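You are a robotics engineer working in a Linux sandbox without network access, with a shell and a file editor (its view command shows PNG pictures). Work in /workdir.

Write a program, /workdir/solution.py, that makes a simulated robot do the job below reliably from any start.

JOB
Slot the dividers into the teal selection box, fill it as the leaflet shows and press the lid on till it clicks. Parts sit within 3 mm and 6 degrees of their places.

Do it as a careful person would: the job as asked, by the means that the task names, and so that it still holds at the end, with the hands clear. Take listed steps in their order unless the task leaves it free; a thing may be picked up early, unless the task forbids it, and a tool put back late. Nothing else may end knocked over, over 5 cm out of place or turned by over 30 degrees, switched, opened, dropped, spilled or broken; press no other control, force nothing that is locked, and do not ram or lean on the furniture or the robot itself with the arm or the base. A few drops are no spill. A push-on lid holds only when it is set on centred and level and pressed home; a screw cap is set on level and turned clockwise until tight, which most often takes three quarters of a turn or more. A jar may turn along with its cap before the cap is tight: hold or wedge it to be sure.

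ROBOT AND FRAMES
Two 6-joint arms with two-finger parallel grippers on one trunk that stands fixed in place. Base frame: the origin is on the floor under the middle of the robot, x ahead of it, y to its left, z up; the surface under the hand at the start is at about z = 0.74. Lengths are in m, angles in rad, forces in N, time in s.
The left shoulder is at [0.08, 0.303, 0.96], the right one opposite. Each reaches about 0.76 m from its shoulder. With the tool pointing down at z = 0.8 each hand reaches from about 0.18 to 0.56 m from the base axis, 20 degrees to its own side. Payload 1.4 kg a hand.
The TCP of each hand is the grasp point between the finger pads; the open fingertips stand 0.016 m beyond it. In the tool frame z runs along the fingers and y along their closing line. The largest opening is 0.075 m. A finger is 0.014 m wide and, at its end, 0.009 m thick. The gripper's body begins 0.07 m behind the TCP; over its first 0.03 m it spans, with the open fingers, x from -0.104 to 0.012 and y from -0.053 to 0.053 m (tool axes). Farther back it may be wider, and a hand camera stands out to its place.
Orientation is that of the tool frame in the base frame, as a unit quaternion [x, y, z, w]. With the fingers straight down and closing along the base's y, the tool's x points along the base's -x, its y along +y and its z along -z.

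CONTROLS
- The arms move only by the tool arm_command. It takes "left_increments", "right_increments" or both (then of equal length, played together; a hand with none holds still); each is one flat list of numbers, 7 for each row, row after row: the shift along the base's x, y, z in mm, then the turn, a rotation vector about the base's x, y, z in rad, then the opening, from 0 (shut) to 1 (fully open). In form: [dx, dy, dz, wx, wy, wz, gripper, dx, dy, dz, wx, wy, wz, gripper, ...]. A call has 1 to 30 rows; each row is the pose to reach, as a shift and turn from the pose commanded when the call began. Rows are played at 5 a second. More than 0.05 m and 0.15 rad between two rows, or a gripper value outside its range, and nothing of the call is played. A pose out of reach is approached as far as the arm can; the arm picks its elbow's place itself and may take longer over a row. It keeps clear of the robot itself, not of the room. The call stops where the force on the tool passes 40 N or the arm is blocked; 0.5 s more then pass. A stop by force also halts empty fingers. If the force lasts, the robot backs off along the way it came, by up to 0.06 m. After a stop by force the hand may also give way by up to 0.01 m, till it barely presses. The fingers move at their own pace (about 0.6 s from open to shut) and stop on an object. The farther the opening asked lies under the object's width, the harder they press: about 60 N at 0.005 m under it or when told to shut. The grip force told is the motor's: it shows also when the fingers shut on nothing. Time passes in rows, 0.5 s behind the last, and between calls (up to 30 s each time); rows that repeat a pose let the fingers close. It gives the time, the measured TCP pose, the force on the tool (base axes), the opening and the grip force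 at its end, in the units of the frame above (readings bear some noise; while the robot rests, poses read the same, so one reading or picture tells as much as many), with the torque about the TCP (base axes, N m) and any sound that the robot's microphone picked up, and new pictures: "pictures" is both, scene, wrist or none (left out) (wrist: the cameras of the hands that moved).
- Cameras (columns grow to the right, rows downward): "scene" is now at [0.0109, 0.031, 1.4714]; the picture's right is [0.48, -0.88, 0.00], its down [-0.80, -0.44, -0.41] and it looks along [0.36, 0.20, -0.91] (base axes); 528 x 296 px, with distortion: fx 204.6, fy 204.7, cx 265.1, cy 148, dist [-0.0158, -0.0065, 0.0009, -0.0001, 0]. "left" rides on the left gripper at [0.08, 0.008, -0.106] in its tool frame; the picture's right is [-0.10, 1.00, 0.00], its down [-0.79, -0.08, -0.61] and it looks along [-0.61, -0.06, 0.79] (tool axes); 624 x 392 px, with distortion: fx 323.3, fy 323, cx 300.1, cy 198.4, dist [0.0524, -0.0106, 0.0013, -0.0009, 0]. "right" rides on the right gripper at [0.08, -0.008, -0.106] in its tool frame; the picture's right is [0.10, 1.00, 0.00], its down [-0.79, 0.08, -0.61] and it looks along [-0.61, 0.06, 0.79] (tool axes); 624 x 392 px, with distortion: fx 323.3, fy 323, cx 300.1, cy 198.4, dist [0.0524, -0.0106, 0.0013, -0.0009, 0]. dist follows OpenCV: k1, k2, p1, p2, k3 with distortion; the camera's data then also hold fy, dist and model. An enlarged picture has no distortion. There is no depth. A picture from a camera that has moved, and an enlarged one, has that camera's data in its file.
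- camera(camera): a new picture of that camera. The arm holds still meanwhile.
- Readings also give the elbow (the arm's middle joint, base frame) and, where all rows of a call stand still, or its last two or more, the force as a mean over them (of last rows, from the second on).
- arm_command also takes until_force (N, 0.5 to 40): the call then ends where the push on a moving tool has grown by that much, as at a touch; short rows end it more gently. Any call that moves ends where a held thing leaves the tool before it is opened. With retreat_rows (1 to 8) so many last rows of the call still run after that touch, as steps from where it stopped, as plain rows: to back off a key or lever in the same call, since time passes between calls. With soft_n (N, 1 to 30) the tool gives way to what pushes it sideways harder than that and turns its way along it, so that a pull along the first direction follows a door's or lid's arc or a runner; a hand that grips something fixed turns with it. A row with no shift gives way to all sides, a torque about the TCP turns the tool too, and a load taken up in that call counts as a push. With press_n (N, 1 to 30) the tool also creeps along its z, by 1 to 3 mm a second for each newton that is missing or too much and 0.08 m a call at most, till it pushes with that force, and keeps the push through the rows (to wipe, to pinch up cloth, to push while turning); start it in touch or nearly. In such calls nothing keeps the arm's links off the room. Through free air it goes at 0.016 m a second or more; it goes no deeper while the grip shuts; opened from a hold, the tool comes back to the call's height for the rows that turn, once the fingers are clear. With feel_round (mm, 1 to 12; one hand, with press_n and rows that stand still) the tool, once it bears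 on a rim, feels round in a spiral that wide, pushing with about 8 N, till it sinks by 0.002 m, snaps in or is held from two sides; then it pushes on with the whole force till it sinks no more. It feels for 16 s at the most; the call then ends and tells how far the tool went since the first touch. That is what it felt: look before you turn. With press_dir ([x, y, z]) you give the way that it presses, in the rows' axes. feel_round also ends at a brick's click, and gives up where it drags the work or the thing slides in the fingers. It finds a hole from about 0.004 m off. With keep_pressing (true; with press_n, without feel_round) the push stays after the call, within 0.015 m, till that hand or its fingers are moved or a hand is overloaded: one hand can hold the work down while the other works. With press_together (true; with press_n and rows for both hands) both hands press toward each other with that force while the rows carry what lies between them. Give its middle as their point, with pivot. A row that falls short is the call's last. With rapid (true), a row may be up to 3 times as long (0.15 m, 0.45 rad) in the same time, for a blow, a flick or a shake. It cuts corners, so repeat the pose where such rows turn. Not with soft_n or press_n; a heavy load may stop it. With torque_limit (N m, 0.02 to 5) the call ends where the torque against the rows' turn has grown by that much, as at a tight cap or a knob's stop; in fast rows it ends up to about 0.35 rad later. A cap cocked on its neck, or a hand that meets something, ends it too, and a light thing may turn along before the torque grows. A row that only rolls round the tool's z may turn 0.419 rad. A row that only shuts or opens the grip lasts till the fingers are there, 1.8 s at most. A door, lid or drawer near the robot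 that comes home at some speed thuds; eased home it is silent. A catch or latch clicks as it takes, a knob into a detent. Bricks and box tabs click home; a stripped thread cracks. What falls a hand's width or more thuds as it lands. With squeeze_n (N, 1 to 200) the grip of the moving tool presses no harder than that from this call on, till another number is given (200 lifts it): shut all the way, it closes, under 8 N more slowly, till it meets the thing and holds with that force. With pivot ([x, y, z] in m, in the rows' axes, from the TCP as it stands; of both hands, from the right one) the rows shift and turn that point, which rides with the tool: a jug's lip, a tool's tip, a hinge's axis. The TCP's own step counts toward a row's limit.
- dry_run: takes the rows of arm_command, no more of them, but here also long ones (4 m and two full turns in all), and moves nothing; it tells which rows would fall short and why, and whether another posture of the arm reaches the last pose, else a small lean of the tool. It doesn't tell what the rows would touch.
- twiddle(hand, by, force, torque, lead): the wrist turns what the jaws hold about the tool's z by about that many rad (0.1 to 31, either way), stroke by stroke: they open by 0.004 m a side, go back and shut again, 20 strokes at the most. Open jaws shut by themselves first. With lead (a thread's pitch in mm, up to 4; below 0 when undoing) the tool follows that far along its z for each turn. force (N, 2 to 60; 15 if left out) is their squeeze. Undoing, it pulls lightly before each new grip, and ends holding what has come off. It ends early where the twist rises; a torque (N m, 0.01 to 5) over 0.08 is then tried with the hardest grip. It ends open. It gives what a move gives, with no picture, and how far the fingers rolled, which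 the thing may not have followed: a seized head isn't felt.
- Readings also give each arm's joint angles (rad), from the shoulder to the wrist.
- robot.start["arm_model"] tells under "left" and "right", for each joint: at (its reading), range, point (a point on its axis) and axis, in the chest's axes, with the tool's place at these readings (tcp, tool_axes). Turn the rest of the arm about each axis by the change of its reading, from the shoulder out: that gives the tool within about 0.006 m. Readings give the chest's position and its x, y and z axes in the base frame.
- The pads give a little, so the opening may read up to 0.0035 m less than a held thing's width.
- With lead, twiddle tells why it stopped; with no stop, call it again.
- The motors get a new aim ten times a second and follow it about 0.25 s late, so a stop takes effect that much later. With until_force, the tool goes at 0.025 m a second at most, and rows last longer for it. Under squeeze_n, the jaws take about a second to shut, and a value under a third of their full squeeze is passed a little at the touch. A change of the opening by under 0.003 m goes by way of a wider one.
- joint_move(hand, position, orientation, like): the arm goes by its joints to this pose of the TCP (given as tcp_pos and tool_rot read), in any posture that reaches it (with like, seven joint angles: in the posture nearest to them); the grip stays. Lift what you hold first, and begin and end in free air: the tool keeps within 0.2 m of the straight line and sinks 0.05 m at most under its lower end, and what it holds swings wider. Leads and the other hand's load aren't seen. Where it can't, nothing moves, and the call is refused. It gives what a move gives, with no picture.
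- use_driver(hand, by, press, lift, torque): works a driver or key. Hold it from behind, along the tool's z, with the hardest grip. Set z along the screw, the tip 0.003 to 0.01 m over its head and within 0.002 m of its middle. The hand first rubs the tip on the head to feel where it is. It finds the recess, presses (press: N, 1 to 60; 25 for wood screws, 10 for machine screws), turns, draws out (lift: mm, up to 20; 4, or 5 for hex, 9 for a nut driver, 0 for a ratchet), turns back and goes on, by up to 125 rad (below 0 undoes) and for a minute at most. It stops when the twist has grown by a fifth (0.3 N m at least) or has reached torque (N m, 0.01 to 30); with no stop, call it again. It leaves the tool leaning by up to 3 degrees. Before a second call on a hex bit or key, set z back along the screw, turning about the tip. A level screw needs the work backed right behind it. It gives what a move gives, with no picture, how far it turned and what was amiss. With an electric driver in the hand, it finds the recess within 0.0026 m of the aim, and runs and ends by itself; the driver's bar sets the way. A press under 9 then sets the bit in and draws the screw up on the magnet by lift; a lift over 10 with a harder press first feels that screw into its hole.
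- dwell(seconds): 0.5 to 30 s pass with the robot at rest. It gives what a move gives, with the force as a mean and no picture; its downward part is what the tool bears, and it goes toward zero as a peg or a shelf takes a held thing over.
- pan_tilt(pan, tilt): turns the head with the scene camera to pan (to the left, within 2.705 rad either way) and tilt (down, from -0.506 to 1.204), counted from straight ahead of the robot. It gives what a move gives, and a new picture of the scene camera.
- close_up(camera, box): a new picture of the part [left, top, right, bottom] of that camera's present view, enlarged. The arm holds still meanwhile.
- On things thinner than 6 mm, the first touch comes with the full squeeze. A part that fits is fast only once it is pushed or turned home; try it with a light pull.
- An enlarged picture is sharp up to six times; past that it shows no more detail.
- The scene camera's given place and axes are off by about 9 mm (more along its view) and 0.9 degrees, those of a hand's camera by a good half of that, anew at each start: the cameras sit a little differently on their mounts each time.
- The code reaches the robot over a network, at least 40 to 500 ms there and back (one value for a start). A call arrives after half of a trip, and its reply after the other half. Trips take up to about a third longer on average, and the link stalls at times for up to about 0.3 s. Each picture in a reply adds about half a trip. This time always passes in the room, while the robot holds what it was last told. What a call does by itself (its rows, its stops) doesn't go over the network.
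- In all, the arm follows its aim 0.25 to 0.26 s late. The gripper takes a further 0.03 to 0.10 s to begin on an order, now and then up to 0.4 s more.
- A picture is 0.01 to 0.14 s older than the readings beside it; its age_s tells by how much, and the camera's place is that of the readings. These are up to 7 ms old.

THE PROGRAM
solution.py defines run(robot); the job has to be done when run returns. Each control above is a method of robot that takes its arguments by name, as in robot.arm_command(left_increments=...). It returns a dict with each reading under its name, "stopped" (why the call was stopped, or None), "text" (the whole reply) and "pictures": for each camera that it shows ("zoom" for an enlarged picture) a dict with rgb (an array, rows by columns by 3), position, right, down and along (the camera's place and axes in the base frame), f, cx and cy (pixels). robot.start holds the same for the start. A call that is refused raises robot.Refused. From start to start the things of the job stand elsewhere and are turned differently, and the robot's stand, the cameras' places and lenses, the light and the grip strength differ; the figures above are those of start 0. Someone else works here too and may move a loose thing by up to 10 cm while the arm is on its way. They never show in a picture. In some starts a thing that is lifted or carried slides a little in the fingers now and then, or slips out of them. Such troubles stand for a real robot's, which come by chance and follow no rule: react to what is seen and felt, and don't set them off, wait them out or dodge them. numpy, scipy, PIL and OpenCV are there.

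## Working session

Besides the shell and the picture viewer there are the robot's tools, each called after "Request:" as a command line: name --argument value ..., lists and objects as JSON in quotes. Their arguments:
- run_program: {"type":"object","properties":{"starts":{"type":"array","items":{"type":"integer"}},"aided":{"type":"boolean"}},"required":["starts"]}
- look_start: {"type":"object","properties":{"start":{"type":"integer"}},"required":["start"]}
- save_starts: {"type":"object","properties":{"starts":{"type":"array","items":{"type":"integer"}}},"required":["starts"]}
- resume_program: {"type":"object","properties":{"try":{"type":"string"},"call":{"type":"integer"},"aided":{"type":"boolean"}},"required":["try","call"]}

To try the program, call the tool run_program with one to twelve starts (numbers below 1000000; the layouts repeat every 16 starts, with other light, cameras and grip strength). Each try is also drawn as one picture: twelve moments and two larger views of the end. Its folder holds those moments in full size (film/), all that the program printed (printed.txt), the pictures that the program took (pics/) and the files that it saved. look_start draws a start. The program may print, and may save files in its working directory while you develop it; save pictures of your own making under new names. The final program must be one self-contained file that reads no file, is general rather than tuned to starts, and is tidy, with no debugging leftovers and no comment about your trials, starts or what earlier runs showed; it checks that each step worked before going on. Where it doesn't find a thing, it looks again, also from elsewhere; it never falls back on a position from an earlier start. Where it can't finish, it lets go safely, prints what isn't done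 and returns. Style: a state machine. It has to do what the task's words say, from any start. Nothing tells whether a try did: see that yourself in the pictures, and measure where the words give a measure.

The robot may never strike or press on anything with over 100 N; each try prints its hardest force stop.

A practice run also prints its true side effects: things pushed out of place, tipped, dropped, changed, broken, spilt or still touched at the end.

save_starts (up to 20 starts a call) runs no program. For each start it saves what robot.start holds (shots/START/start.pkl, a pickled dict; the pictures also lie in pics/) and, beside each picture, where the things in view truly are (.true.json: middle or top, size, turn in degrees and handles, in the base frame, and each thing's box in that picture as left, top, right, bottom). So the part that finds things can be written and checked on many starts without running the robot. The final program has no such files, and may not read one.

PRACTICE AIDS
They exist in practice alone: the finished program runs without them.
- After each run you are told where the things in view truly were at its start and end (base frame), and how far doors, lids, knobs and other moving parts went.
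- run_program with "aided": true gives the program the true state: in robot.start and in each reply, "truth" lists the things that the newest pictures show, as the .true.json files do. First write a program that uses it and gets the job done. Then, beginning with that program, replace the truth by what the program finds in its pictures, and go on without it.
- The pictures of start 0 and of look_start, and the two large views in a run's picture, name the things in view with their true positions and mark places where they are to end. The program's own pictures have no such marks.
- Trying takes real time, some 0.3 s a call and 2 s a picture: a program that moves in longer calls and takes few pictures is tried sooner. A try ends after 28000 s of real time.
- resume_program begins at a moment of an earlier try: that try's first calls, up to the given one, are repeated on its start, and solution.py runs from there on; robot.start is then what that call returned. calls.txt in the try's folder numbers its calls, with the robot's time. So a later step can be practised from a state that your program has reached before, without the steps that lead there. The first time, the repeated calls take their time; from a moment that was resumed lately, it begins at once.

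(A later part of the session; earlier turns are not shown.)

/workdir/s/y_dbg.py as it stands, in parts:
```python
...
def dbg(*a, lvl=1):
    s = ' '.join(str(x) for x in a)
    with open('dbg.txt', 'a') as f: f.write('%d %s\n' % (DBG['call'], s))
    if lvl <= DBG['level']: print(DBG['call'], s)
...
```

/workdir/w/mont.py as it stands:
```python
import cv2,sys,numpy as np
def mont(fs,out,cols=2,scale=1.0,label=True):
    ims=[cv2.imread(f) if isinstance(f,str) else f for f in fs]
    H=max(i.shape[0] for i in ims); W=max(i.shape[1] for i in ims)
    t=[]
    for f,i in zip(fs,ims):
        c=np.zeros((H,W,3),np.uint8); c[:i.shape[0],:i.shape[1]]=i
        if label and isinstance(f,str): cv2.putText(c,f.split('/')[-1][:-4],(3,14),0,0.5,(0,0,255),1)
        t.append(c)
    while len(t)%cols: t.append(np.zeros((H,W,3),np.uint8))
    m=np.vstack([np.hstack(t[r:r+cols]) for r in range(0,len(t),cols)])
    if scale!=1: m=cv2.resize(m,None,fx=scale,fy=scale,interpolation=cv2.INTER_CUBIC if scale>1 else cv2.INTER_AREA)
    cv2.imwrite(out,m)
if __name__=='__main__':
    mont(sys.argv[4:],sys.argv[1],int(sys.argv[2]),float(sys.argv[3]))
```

```bash
cd /workdir; cat > w/lg.sh <<'E'
#!/bin/bash
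# lg.sh run n : last n lines of condensed log
grep -v "confirm\|notch \[\|found\| follow \| trim \|^[0-9]* -- " runs/$1/dbg.txt | tail -${2:-20} | tr -s ' ' | cut -c1-${3:-130}
E
chmod +x w/lg.sh; for s in 16 19 29; do echo "=== $s"; w/lg.sh 028_start$s 26; done
```

```text
=== 16
72 held [ 0. -0. -0. -0.1 -0.1 -0. ] share 1.00 n 20 w 2.3
72 box right [ 0.7 0.2 -0.8 -0.1 -2.2 -1.3] share 0.93 n 124 s 2.0
72 align [ 0.4 0.9 -3.5 4.2 -5.2 3.4]
74 held [ 0. -0. -0. -0.1 -0.1 -0.1] share 1.00 n 20 w 2.3
74 box right [-0.1 -0.1 0. -0.1 -0.1 -0.9] share 0.96 n 128 s 0.3
74 align [-0.1 0. -3.2 -0.2 -1.7 0.8]
76 box right [-1.9 0.5 -2.8 -2.1 3.5 1.4] share 0.91 n 115 s 3.5
76 lowered [-0.3 -0.1 18.6 -2.2 2. -0.3] [ 3.2 5.9 16.7]
79 box right [ 1.4 -1.1 1.3 -2. 0.9 -3. ] share 0.83 n 92 s 1.9
79 held [ 0. -0.1 -0. -0.1 -0.1 9.2] share 0.70 n 14 w 2.3
80 head box [ 0.1 -0.6 -0. -0.1 -0.2 -3.8] share 0.78
80 side on [ -0.5 0. 0.3 -1.5 -248.6 -0.9] share 0.90 n 55
83 held [ 0. 0.1 -0. -0.1 -0. -1.4] share 1.00 n 20 w 2.3
83 box right [-1.3 1.9 0.7 2.5 0.7 4. ] share 0.87 n 113 s 1.6
83 align [ 2.2 -3.5 -13.1 -18.2 -21.8 -6.2]
91 held [ 0. -0. -0. -0.1 -0.1 3.3] share 1.00 n 20 w 2.3
91 box right [ 1.2 -0.4 0.8 -0.8 -1.4 -2.6] share 0.87 n 106 s 2.4
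91 align [ 0.9 0.9 -21.3 -1.1 -8.8 5.7]
98 held [-0. 0. -0. -0.1 -0.1 0.9] share 1.00 n 20 w 2.3
98 box right [ 0.5 -0.5 -0. -0.7 -0.7 0.1] share 0.83 n 101 s 1.0
98 align [ 0.2 0.2 -22. -4. -5.7 -1.2]
100 box right [-0. -0.4 -2.6 -1.5 0.4 -0.8] share 0.83 n 100 s 3.6
100 lowered [ 0.1 0.1 18.5 -4. -5.9 -0.2] [ 2.1 5.9 14.7]
102 ! None ['right hand out of reach, approached as far as the arm can: row 3 (row 3: joint 4 at its end (1 is at the shoulder); s
102 HALTED in carry out of reach
102 RECOVER 2.3 [321.5 71.1 812.7]
=== 19
68 aim [ 0.5 1.5 0.4 0.6 -0.5 0.8] share 0.95 s 0.5
68 miss [-0.5 0.9 -2.5 2.6 4.8 1.5]
73 last look [ 0.5 -0.3 0.4 -0. -1.5 2.1] share 0.88
74 grasp off [ 0.1 -0. 1.4 0. -1.3 -0. ] width 2.2 22.9
77 box right [-1. 0.2 0.3 0. 2.7 0.4] share 0.94 n 139 s 1.0
77 held [-0. 0.1 -0. -0.1 -0. -0.8] share 1.00 n 22 w 2.2
78 head box [0.1 0.4 0.1 0.4 0.8 0.7] share 0.80
78 side on [ 0.9 0.1 -0.7 -0.3 12.5 0. ] share 1.00 n 68
81 held [-0. 0. -0. -0.1 -0.1 0.7] share 1.00 n 22 w 2.2
81 box right [-0.6 0. -0.3 -1.8 -1.1 0.5] share 0.95 n 133 s 0.9
81 align [-0.1 1.1 0.3 2.8 -1.6 -4.6]
83 held [-0. 0. -0. -0.1 -0.1 0.9] share 1.00 n 22 w 2.2
83 box right [ 0.5 0.5 0.3 1.1 -3.1 0.3] share 0.94 n 133 s 1.7
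83 align [-0.3 0.7 0.5 0.6 -1.2 -2.3]
85 box right [-0.7 0.5 0.2 -0.4 -1.2 -0.5] share 0.96 n 103 s 1.1
85 lowered [0.3 0.5 0. 0.5 1.4 0.3] [1.4 0.1 2.8]
90 box right [-1.6 2.4 -1. 1.6 1.6 2.4] share 0.97 n 140 s 2.6
90 inspect [ 1.1 0.5 0. 0. -0.1 2.3] share 0.94 world [-0.5 1.1]
90 == 2 notch-down divider right [ 328.5 -223. 769.5] yaw -88>-0 pitch 0.0 short 0.0
95 aim [-0. -0.1 0.2 0.4 0.3 3.1] share 0.93 s 0.1
95 miss [-1.6 -1. -0. -2.5 2.6 1.9]
99 last look [ 0.5 0.3 0.5 0. -1.5 3.6] share 0.79
100 grasp off [ 0.6 -0. 0.6 -0. 7.8 0. ] width 2.7 22.0
102 ! None ['right hand out of reach, approached as far as the arm can: row 11 (row 11: joint 6 at its end (1 is at the shoulder);
102 HALTED in carry out of reach
102 RECOVER 2.7 [373.5 -62.5 827. ]
=== 29
88 box right [-0.6 -1.1 0.2 -0.9 1.5 -6. ] share 0.82 n 119 s 1.5
88 held [-0. -0.1 -0. 0. 0. -0.3] share 0.50 n 10 w 2.1
89 head box [-0.3 -0.3 0.2 -0. -0.8 -2.2] share 0.96
89 side on [-0.5 -0. 0.6 -4.4 1.1 -0.6] share 0.99 n 67
93 held [-0. -0.1 -0. 0. 0. -2. ] share 0.50 n 10 w 2.1
93 box right [-0.2 0.3 -0.1 -0.1 -2. -3.2] share 0.87 n 118 s 1.1
93 align [-1.2 0.7 -0.6 5.8 1.8 -2.4]
96 held [ 0. -0.1 -0. 0. 0. -1.4] share 0.50 n 10 w 2.1
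96 box right [ 0.7 -0.7 0.4 -1.3 -3.3 -5.3] share 0.89 n 121 s 2.0
96 align [ 0.8 0.4 -1. 9.6 -10.8 3.4]
98 box right [-0.1 -0.9 0.1 -1.7 -0.5 -2.6] share 0.90 n 87 s 1.1
98 lowered [ 1.7 -0.4 2.2 -3.6 0.6 1.3] [ 0. -1.2 6.9]
103 box right [ 1.8 1.3 0.4 4.2 -3.9 -6.5] share 0.96 n 132 s 2.4
103 inspect [ 0.2 0.1 0. 0. -0. -3.7] share 1.00 world [-0.1 0.2]
103 == 2 notch-down divider right [ 379.2 -346.3 769.8] yaw -70>-1 pitch 0.0 short 0.0
108 aim [ 0.6 1. 1. 2.2 -1.5 -3.8] share 1.00 s 0.6
108 miss [ 1.2 1. 0.7 3.6 -6.5 2.8]
110 last look [-0.1 -0. 0. 0. 0.3 1.1] share 0.91
111 grasp off [ 0.6 -0. -0.2 0. -2.8 0. ] width 1.8 21.2
114 box right [-1.6 -0.1 -0.2 0.3 3.9 -3.7] share 0.82 n 117 s 1.5
114 held [ 0. -0. -0. 0. 0. -2.1] share 0.29 n 6 w 1.8
115 head box [-0.2 -0.4 0.1 0.4 -0.5 -2.7] share 0.96
115 side on [-0.1 -0.1 -0.7 -7.9 34.9 -0.9] share 0.93 n 64
118 held [-0. 0. 0. -0. 0. -4.3] share 0.23 n 5 w 1.8
118 box right [ 0.9 0.8 0.7 2.8 -2.2 -4.7] share 0.87 n 117 s 1.4
118 RECOVER 1.8 [393.4 -93.1 814.7]
```

```bash
cd /workdir && ls runs/028_start16/fit0{6,7,8}* | tr '\n' ' '; w/lg.sh 028_start16 48 | head -22; python3 w/mont.py w/a.png 3 0.5 runs/028_start16/fit074_* runs/028_start16/fit076_* runs/028_start29/fit118_* runs/028_start29/fit115_*2.jpg runs/028_start29/fit115_*[013-9].jpg
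```

```text
runs/028_start16/fit062_084.jpg runs/028_start16/fit062_085.jpg runs/028_start16/fit063_086.jpg runs/028_start16/fit063_087.jpg runs/028_start16/fit066_088.jpg runs/028_start16/fit066_089.jpg runs/028_start16/fit072_090.jpg runs/028_start16/fit072_091.jpg runs/028_start16/fit074_092.jpg runs/028_start16/fit074_093.jpg runs/028_start16/fit076_094.jpg runs/028_start16/fit079_095.jpg runs/028_start16/fit079_096.jpg runs/028_start16/fit080_097.jpg runs/028_start16/fit080_098.jpg runs/028_start16/fit083_099.jpg runs/028_start16/fit083_100.jpg 31 cal right [ 1.4 2.2 0.9 -1.1 -4.6 -4.6] share 0.76 s 1.3
31 cal right [-0. -1.3 -0.2 3.2 -2.8 -0.5] share 0.81 s 1.3
31 cal right [ 1.2 0.5 -0.1 0.9 -2.9 -1.3] share 0.91 s 0.8
38 survey ['lid', 'notch-d', 'notch-d', 'notch-u', 'notch-u', 'raspber', 'toffee ', 'toffee ', 'toffee ', 'toffee ', 'pistach', 'p
38 == 0 notch-up divider right [ 209.3 -153.7 770. ] yaw 86>86 pitch 0.0 short 0.0
42 aim [ 0.2 -1.2 1.1 -1.3 -1.1 -2.3] share 0.97 s 0.5
42 miss [-2.3 2.4 -3.8 7.8 12.8 5. ]
46 last look [ 0.1 0.4 0.1 0. -0.2 3.3] share 0.84
47 grasp off [ 0.1 0. 0.6 0. -0.9 0. ] width 1.4 20.0
48 drawn 37.27579494097308 [35.8 -0.8 1.3] [-7.1 -3.8 1.1]
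50 == 0 notch-up divider right [ 212.4 -149.1 770. ] yaw 86>89 pitch 0.1 short 0.0
55 aim [-1.2 1.3 0.2 0.8 2. -3.3] share 0.95 s 0.5
55 miss [-0.2 0.3 -0.8 4.7 -3.1 -4.3]
57 last look [ 0.3 -0. 0.3 0. -1. -0.2] share 0.86
58 grasp off [ 0.1 0. 0.2 -0. -2.4 0. ] width 2.3 21.3
62 box right [ 4.4 1.2 4.1 5.6 -3.4 -6.7] share 0.74 n 95 s 3.3
62 held [ 0. 0.1 -0. -0.1 -0. -1.7] share 1.00 n 20 w 2.3
63 head box [-0.2 -0. 0. -0.3 -0.8 -0.6] share 0.82
63 side on [-3.5 -0.2 1.9 -5.2 -1.3 -0.8] share 0.99 n 68
66 held [ 0. -0.1 -0. -0.1 -0.1 1.9] share 1.00 n 20 w 2.3
66 box right [-1.3 0.1 -0. -1.3 1.5 -0.1] share 0.93 n 124 s 0.9
66 align [-0.4 -3. 2.3 -1. -1.8 -1. ][ WARN:0@0.149] global loadsave.cpp:275 findDecoder imread_('runs/028_start29/fit115_*2.jpg'): can't open/read file: check file path/integrity
Traceback (most recent call last):
  File "/workdir/w/mont.py", line 15, in <module>
    mont(sys.argv[4:],sys.argv[1],int(sys.argv[2]),float(sys.argv[3]))
    ~~~~^^^^^^^^^^^^^^^^^^^^^^^^^^^^^^^^^^^^^^^^^^^^^^^^^^^^^^^^^^^^^^
  File "/workdir/w/mont.py", line 4, in mont
    H=max(i.shape[0] for i in ims); W=max(i.shape[1] for i in ims)
  File "/workdir/w/mont.py", line 4, in <genexpr>
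    H=max(i.shape[0] for i in ims); W=max(i.shape[1] for i in ims)
          ^^^^^^^
AttributeError: 'NoneType' object has no attribute 'shape'
```

View /workdir/w/a.png

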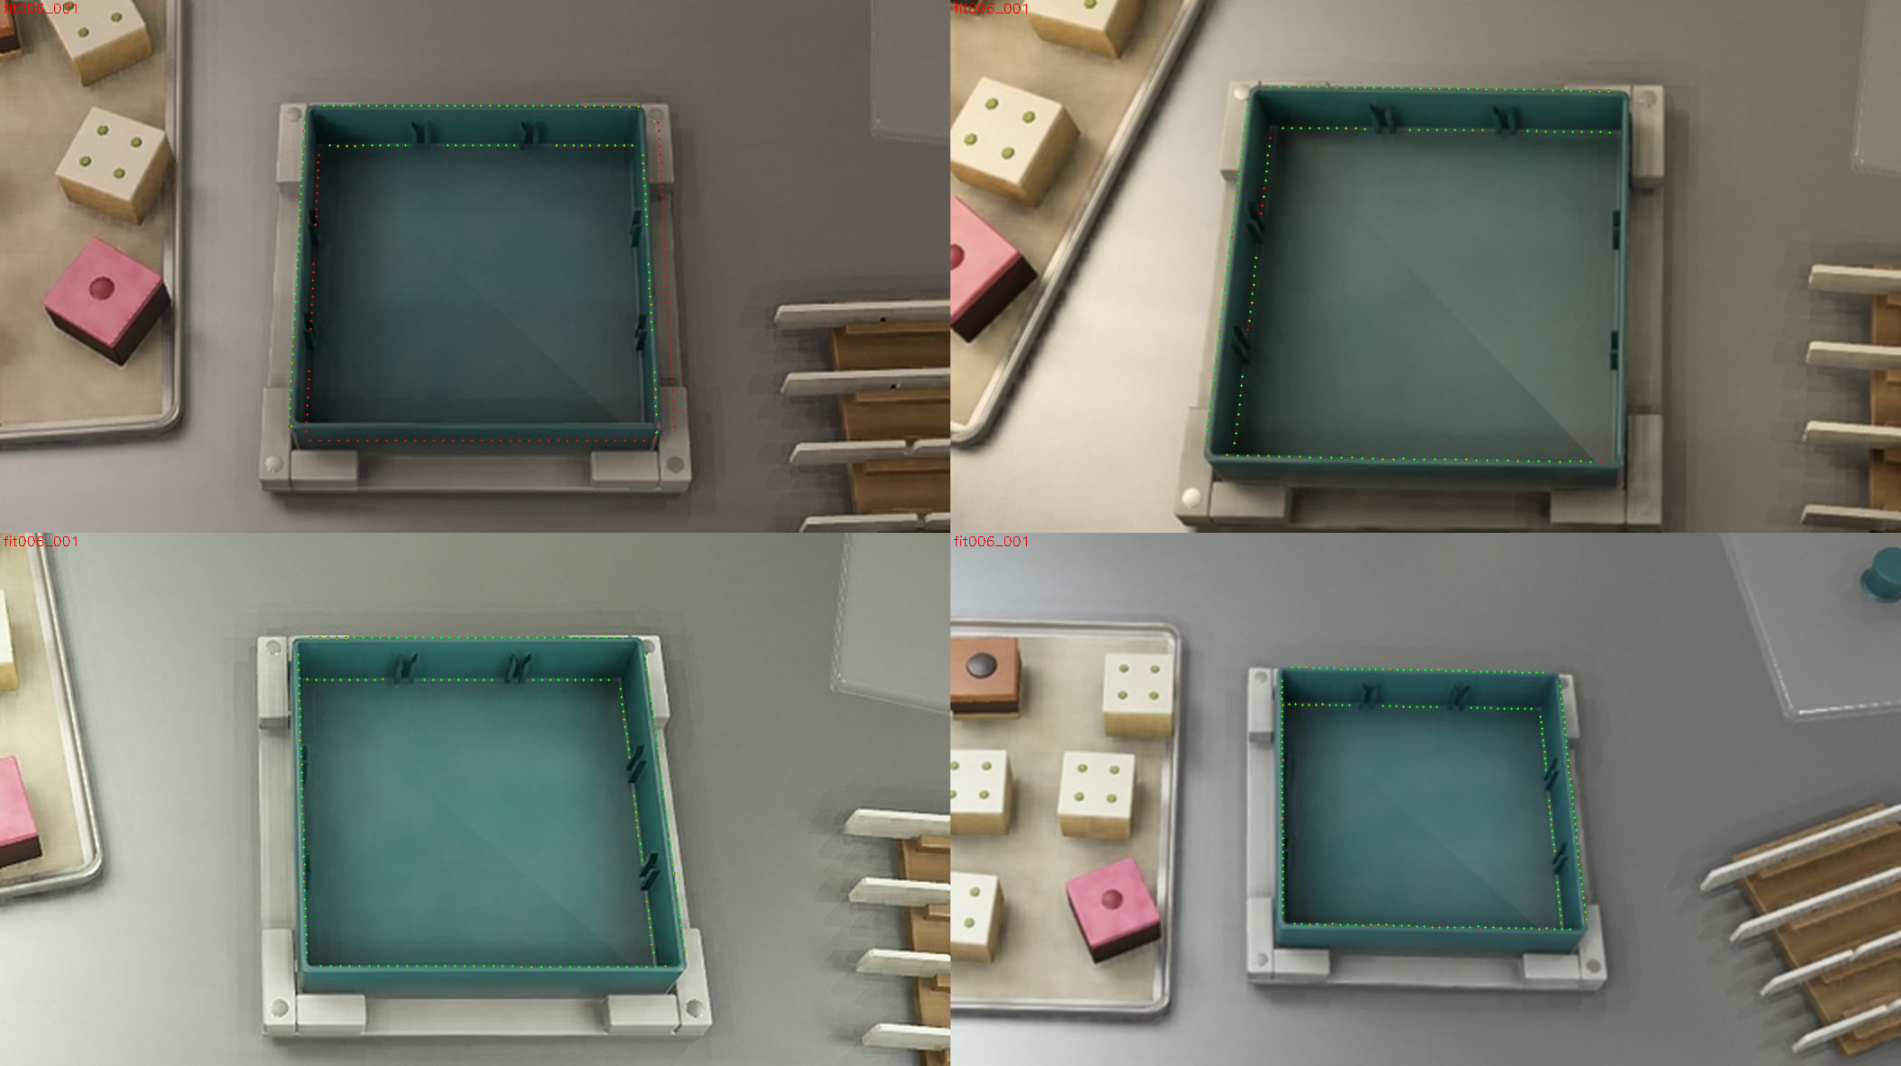

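```bash
cd /workdir && python3 w/mont.py w/a.png 3 0.5 runs/028_start16/fit063_* runs/028_start16/fit074_093.jpg runs/028_start16/fit076_* $(ls runs/028_start29/fit118_* | head -1) $(ls runs/028_start29/fit115_* | tail -1)
```

```text
(no output)
```

View /workdir/w/a.png

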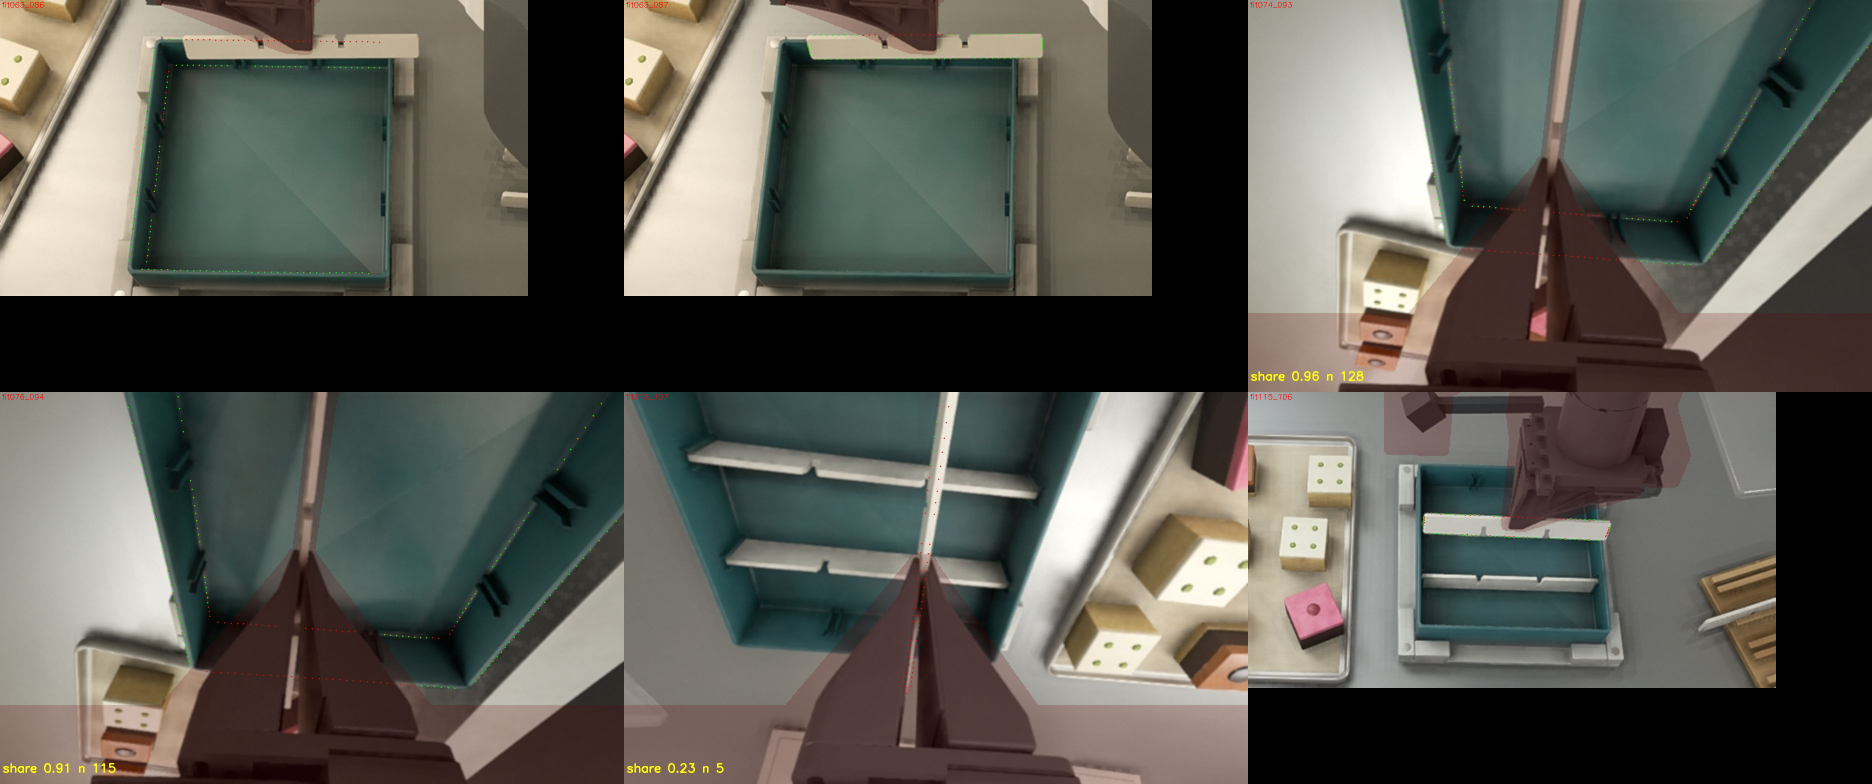

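```bash
cd /workdir && w/lg.sh 028_start23 44; grep -A8 "== 4" runs/028_start23/dbg.txt | head -0;  grep " trim " runs/028_start23/dbg.txt | tail -22 | tr -s ' ' | tr '\n' ';'
```

```text
156 seek held [-0.1 0. 0.3 0.6 -1.8 -0.4] share 0.93 n 55 w 35.3
158 held still share 0.97 of 0.93
161 held still share 1.00 of 0.93
161 box left [-1.7 -1.8 0.3 -1.4 -0.3 -2.1] share 0.82 n 84 s 1.5
161 align [-1.1 1.2 1.3 0. -3.1 1.7]
163 held still share 0.83 of 0.93
163 box left [ 0.8 -0.6 0.5 0.3 -2.1 2.7] share 0.84 n 81 s 1.1
163 lowered [-0.9 0.6 1.7 1.5 -4.3 0.7] [1.2 0.7 3.2]
166 held still share 0.81 of 0.93
166 box left [ 0.5 0.2 0.1 2.1 -0.7 2.8] share 0.81 n 76 s 1.1
166 lowered [-0.2 -0.3 1.6 -4. -9.3 -1.5] [-0.5 1.5 -0.4]
171 box left [ 0.5 0.1 -1.5 1.7 -0.5 -2.1] share 0.88 n 105 s 1.6
171 inspect [ 0.8 -0.5 0.1 -0.1 -0.6 -5.4] share 1.00 world [-0.5 -0.8]
171 == 5 toffee brownie left [492. 261.2 773. ] yaw -90>-90 pitch 0.4 short 5.5
173 scout: gone
173 == 5 toffee brownie left [484.7 196.4 774.4] yaw -75>-90 pitch 0.4 short 5.5
177 aim [-0.6 1.3 0.6 2. -8.4 1.3] share 0.96 s 0.8
177 miss [ 1.7 0.7 -0.7 3.4 7.1 -2.7]
181 last look [ 0.3 0.6 0.5 0.5 -1.4 -1.8] share 0.91
182 grasp off [-0.7 0. 0.2 -0. -8.3 -0. ] width 36.8 12.9
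183 seek held [ 0.3 -0.1 -0.2 -0.5 -4.7 1. ] share 0.75 n 44 w 36.8
185 held still share 0.85 of 0.75
188 held still share 0.76 of 0.75
188 box left [-0.5 -1. 0.1 -1.4 0. -0.8] share 0.89 n 84 s 0.7
188 align [-1.3 0.1 -3. -3.3 7.8 -1.2]
190 held still share 0.37 of 0.75
190 seek held [ 7.4 -0.2 -3.8 1.5 -329.2 -1.3] share 0.76 n 45 w 33.9
190 box left [-0.1 -1.4 -0.1 -4. 1.2 -1.3] share 0.77 n 66 s 1.8
190 lowered [ 5.2 -1.1 -4.5 -3.4 -322. -0.7] [ 2.4 -1.1 4.3]
194 held still share 0.34 of 0.76
194 seek held [ -3.7 0.3 5.6 -2.6 -202.5 12.6] share 1.00 n 60 w 33.7
194 box left [ 3.1 -3.4 2.4 -7.7 -3.2 2.1] share 0.81 n 78 s 2.9
194 lowered [ -5. -2.7 7. 61.4 -301.8 3.3] [-1. 2.4 0.3]
202 held still share 0.25 of 1.00
202 seek held [ 0.5 -0. 1.7 -1.6 -69.4 19.3] share 0.49 n 29 w 33.9
202 box left [ 0.3 -1.2 0.2 -1.1 2.3 3. ] share 0.83 n 69 s 1.7
202 lowered [ 8.2 4.2 -1.1 128.5 -398.3 14.3] [-1.1 0.5 1.5]
209 held still share 0.38 of 0.49
209 seek held [ -0.8 -0.1 3.5 -2.2 -20.3 47.6] share 0.75 n 44 w 30.3
209 box left [ 1.6 -2.8 0.8 -6.1 -3.9 -1.4] share 0.66 n 61 s 3.4
209 lowered [ -2. -0.2 -8.1 165.7 -355.9 49.7] [-2. 4.7 1.6]
210 ! stopped in row 16 (left hand): the arm was blocked (hand on something outside); the commanded pose is now the measured one [
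210 HALTED in lower_brownie stopped in row 16 (left hand): the arm was blocked (hand on something outside); the commanded pose is 
210 RECOVER 30.3 [ 325.3 -153.9 779.6]
153 trim [-0.2 0.3 -3.8];163 trim [-0.6 -0.9 -0.7];164 trim [-0.3 -0.7 1.8];165 trim [-0.1 -0.6 -0.1];178 trim [0. 1.2 6.6];179 trim [-0.2 1.3 -0.8];180 trim [-0.6 1. 0.9];191 trim [ 6.7 -6. 6.6];192 trim [-0.6 -1.5 -1.5];193 trim [ 0.1 -0.2 -0.7];195 trim [ 12. -30.3 4.4];196 trim [ 12.2 -27. -3. ];197 trim [ 7.7 -20.4 -0.8];198 trim [-8.4 9.2 -3.4];199 trim [-8. 9.7 -3.5];200 trim [ 1.2 -1.7 -5.9];203 trim [ 6.6 -20.6 17.9];204 trim [ 1.3 -2.6 -9.5];205 trim [ 1.1 -2. -3.2];206 trim [ 0.7 -2.2 -1.2];207 trim [ 1.1 -2. -3.2];208 trim [ 0. -0.8 -1.1];
```

```bash
cd /workdir && wc -l s/*.py && cat build.sh && cat s/a_geo.py s/b_view.py
```

```text
   79 s/a_geo.py
  174 s/b_view.py
  298 s/c2_find.py
   74 s/c_parts.py
  301 s/d_arm.py
  560 s/e_job.py
   29 s/x1.py
   17 s/x10.py
   36 s/x2.py
   18 s/x3.py
   27 s/x4.py
    9 s/x5.py
   35 s/x6.py
    8 s/x7.py
   28 s/x8.py
   23 s/x9.py
   48 s/x_common.py
   58 s/y_dbg.py
 1822 total
#!/bin/bash
# build.sh [extra files]: dev build with debugging
cd /workdir/s; cat a_geo.py b_view.py c_parts.py c2_find.py d_arm.py y_dbg.py "$@" > ../solution.py
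from collections import Counter
from functools import cached_property

import cv2
import numpy as np
from scipy.ndimage import gaussian_filter1d, map_coordinates, maximum_filter
from scipy.spatial.transform import Rotation

X, Y, Z = np.eye(3)
MM = 0.001


# ---------------------------------------------------------------- geometry

def turn(w):
    return cv2.Rodrigues(np.asarray(w, float))[0]


def turn_vector(R):
    return Rotation.from_matrix(R).as_rotvec()


def frame(p=(0, 0, 0), R=None):
    T = np.eye(4)
    T[:3, 3] = p
    if R is not None:
        T[:3, :3] = R
    return T


def level(p, yaw=0.0):
    return frame(p, turn(Z * yaw))


def inverse(T):
    return frame(-T[:3, :3].T @ T[:3, 3], T[:3, :3].T)


def apply(T, points):
    return np.asarray(points, float) @ T[:3, :3].T + T[:3, 3]


def from_twist(v):
    return frame(v[:3], turn(v[3:]))


def to_twist(T):
    return np.r_[T[:3, 3], turn_vector(T[:3, :3])]


def raised(T, height):
    return frame(Z * height) @ T


def yaw_of(T):
    return np.arctan2(T[1, 0], T[0, 0])


def wrap(angle, period=2 * np.pi):
    return (angle + period / 2) % period - period / 2


def unit(v):
    return v / np.maximum(np.linalg.norm(v, axis=-1, keepdims=True), 1e-12)


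def skew(v):
    return np.cross(np.eye(3), v)


def spread(*sigmas):
    return np.diag(np.square(np.hstack(sigmas)))


def hand_down(p, yaw=0.0, pitch=0.0):
    """Tool pose with the fingers down; pitch leans them away from the hand's camera."""
    return frame(p, turn(Z * yaw) @ turn(-Y * pitch) @ np.diag([-1.0, 1.0, -1.0]))


# ---------------------------------------------------------------- pictures and edge fitting

TEAL = np.array([-1.0, 0.5, 0.5])
LIGHT = np.array([0.4, 0.3, 0.3])


class View:
    """A picture with its lens, its place in the world and the pixels hidden by the hand."""

    def __init__(self, picture):
        self.picture = picture
        self.rgb = np.asarray(picture["rgb"], np.float32)
        self.size = np.array(self.rgb.shape[1::-1])
        axes = np.array([picture["right"], picture["down"], picture["along"]]).T
        self.pose = frame(picture["position"], Rotation.from_matrix(axes).as_matrix())
        self.focal = np.array([picture["f"], picture.get("fy", picture["f"])])
        self.centre = np.array([picture["cx"], picture["cy"]])
        self.dist = np.array(picture.get("dist", np.zeros(5)), float)
        self.hidden = np.zeros(self.rgb.shape[:2], np.uint8)

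    @cached_property
    def slopes(self):
        soft = cv2.GaussianBlur(self.rgb, (0, 0), 1.2)
        return np.stack(np.gradient(soft, axis=(1, 0)), -1)

    @cached_property
    def tints(self):
        """Redness, yellowness and lightness in logarithms, less the picture's colour cast."""
        tints = np.log(self.rgb + 10) @ np.float32([[1, 0, 1 / 3], [-1, 1, 1 / 3], [0, -1, 1 / 3]])
        hues, grey = tints[::4, ::4, :2].reshape(-1, 2), np.zeros(2)
        for radius in (0.25, 0.15, 0.1):
            near = np.linalg.norm(hues - grey, axis=1) < radius
            grey = np.median(hues[near], 0) if near.any() else grey
        return tints - np.float32([*grey, 0])

    def project(self, points):
        """Pixels of points that are given in the camera's frame."""
        depth = np.maximum(points[..., 2], 1e-3)
        x, y = (np.clip(points[..., i] / depth, -1.6, 1.6) for i in (0, 1))
        k1, k2, p1, p2, k3 = self.dist
        r2 = x * x + y * y
        k = 1 + r2 * (k1 + r2 * (k2 + r2 * k3))
        bent = [x * k + 2 * p1 * x * y + p2 * (r2 + 2 * x * x), y * k + p1 * (r2 + 2 * y * y) + 2 * p2 * x * y]
        return np.stack(bent, -1) * self.focal + self.centre

    def pixels(self, world_points):
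        return self.project(apply(inverse(self.pose), world_points))

    def colours(self, uv):
        where = [uv[..., 1], uv[..., 0]]
        return np.stack([map_coordinates(self.rgb[..., c], where, order=1, mode="nearest") for c in range(3)], -1)

    def tints_at(self, world_points):
        """The tints at those of some points that the picture shows."""
        uv = self.pixels(world_points)
        where = uv[self.shows(uv)].T[::-1]
        return np.stack([map_coordinates(self.tints[..., c], where, order=1) for c in range(3)], -1)

    def shows(self, uv):
        cell = np.clip(np.round(uv).astype(int), 0, self.size - 1)
        inside = np.all((uv > 3) & (uv < self.size - 4), -1)
        return inside & (self.hidden[cell[..., 1], cell[..., 0]] == 0)

    def hide(self, points, margin):
        """Mark the outline of points in the camera's frame as hidden."""
        hull = cv2.convexHull(np.round(self.project(points)).astype(np.int32))
        cv2.fillConvexPoly(self.hidden, hull, 1)
        cv2.polylines(self.hidden, [hull], True, 1, 2 * margin + 1)


class Edge:
    """Points along an edge of a model. Going outward the picture drops in `tone`, changes in any
    way if that is None, or has a thin bright line in it if `line` is set."""

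    def __init__(self, points, along, outward, tone=None, least=2.5, line=False, span=1.5):
        self.points = points
        self.along, self.outward = (np.broadcast_to(v, points.shape) for v in (along, outward))
        self.tone, self.least, self.line, self.span = tone, least, line, span

    def pictured(self, view, T):
        """The points that a view shows, their pixels, and the ways along and out across the edge."""
        uv = view.project(apply(T, self.points))
        seen = view.shows(uv)
        points, uv = self.points[seen], uv[seen]
        along = unit(view.project(apply(T, points + self.along[seen] * 1e-4)) - uv)
        across = along[:, ::-1] * [1, -1]
        outward = view.project(apply(T, points + self.outward[seen] * 1e-4)) - uv
        return points, uv, along, across * np.where(np.sum(across * outward, 1) < 0, -1, 1)[:, None]


def steps_to(span, step):
    count = int(round(span / step))
    return np.arange(-count, count + 1) * step


def search(view, T, model, *ranges):
    """The pose near T at which a model's edges stand out best. The ranges are (axis, values),
    with the axes of a twist: 0 to 2 shift and 3 to 5 turn."""
    grids = [[np.zeros(1)] * 3, [np.zeros(1)] * 3]
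    for axis, values in ranges:
        grids[axis // 3][axis % 3] = values
    shifts, spins = (np.stack(np.meshgrid(*grid), -1).reshape(-1, 3) for grid in grids)
    best = (-np.inf, T)
    for spin in spins:
        turned = T @ frame(R=turn(spin))
        votes, count = np.zeros(len(shifts)), 10
        for edge in model(inverse(turned)[:3, 3]):
            points, _, _, across = edge.pictured(view, turned)
            uv = view.project(apply(turned, points) + (shifts @ T[:3, :3].T)[:, None])
            cell = np.clip(np.round(uv).astype(int), 0, view.size - 1)
            slope = np.einsum("spcd,pd->spc", view.slopes[cell[..., 1], cell[..., 0]], across)
            strength = np.linalg.norm(slope, axis=2) if edge.tone is None else -slope @ edge.tone
            votes += np.sum(view.shows(uv) * strength / (np.abs(strength) + 3 * edge.least), 1)
            count += len(points)
        if votes.max() / count > best[0]:
            best = (votes.max() / count, T @ frame(shifts[np.argmax(votes)], turn(spin)))
    return best[1]


def trace(view, T, edge, reach):
    """Look for an edge within `reach` pixels of where the model's pose T puts it."""
    points, uv, along, across = edge.pictured(view, T)
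    steps = np.arange(-reach - 4, reach + 4.1, 0.5)
    grid = uv[:, None] + steps[:, None] * across[:, None]
    strip = np.mean([view.colours(grid + k * along[:, None]) for k in np.arange(-edge.span, edge.span + 0.1, 1.5)], 0)
    if edge.line:
        strength = -4 * gaussian_filter1d(strip @ edge.tone, 2.4, axis=1, order=2)
    else:
        slope = 2 * gaussian_filter1d(strip, 1.5, axis=1, order=1)
        strength = np.linalg.norm(slope, axis=2) if edge.tone is None else -slope @ edge.tone
    left, mid, right = strength[:, 7:-9], strength[:, 8:-8], strength[:, 9:-7]
    peaks = mid * ((mid >= left) & (mid > right) & (mid > edge.least))
    best = np.argmax(peaks / (1 + (steps[8:-8] / reach) ** 2), 1)
    rows = np.arange(len(points))
    a, b, c = left[rows, best], mid[rows, best], right[rows, best]
    offset = steps[8:-8][best] + np.clip(0.25 * (a - c) / np.minimum(a - 2 * b + c, -1e-6), -0.5, 0.5)
    hits = uv + offset[:, None] * across
    found = (peaks[rows, best] > 0) & view.shows(hits)
    return points[found], hits[found], across[found], len(points)


class Fit:
    """Pose T of a model in a camera's frame, from its edges and from an expected pose with the
    covariance `doubt`. `share` is the part of the visible edge points that agree with it."""

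    def __init__(self, view, model, expected, doubt, guess=None, reaches=(8, 4, 2.5, 2)):
        self.T = expected if guess is None else guess
        self.doubt, self.share, self.count = doubt, 0.0, 0
        prior = np.linalg.inv(doubt)
        for reach in reaches:
            traces = [trace(view, self.T, edge, reach) for edge in model(inverse(self.T)[:3, 3])]
            if sum(len(t[0]) for t in traces) < 6:
                self.share, self.count = 0.0, 0
                break
            points, hits, across = (np.concatenate([t[i] for t in traces]) for i in range(3))
            scale = max(reach / 4, 0.5)

            def misses(T):
                return np.sum((view.project(apply(T, points)) - hits) * across, 1)

            for _ in range(4):
                miss = misses(self.T)
                J = np.array([misses(self.T @ from_twist(d)) - miss for d in 1e-6 * np.eye(6)]).T / 1e-6
                weight = 1 / (1 + (miss / scale) ** 2) / (1 + scale ** 2)
                self.doubt = np.linalg.inv(J.T @ (J * weight[:, None]) + prior)
                pull = J.T @ (weight * miss) + prior @ to_twist(inverse(expected) @ self.T)
                self.T = self.T @ from_twist(-self.doubt @ pull)
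            self.count = int(np.sum(np.abs(misses(self.T)) < 1.0))
            self.share = self.count / sum(t[3] for t in traces)
        self.shift = to_twist(inverse(expected) @ self.T)
        self.surprise = float(np.sqrt(self.shift @ prior @ self.shift))
        dbg_fit(view, self, model)  #DBG
```

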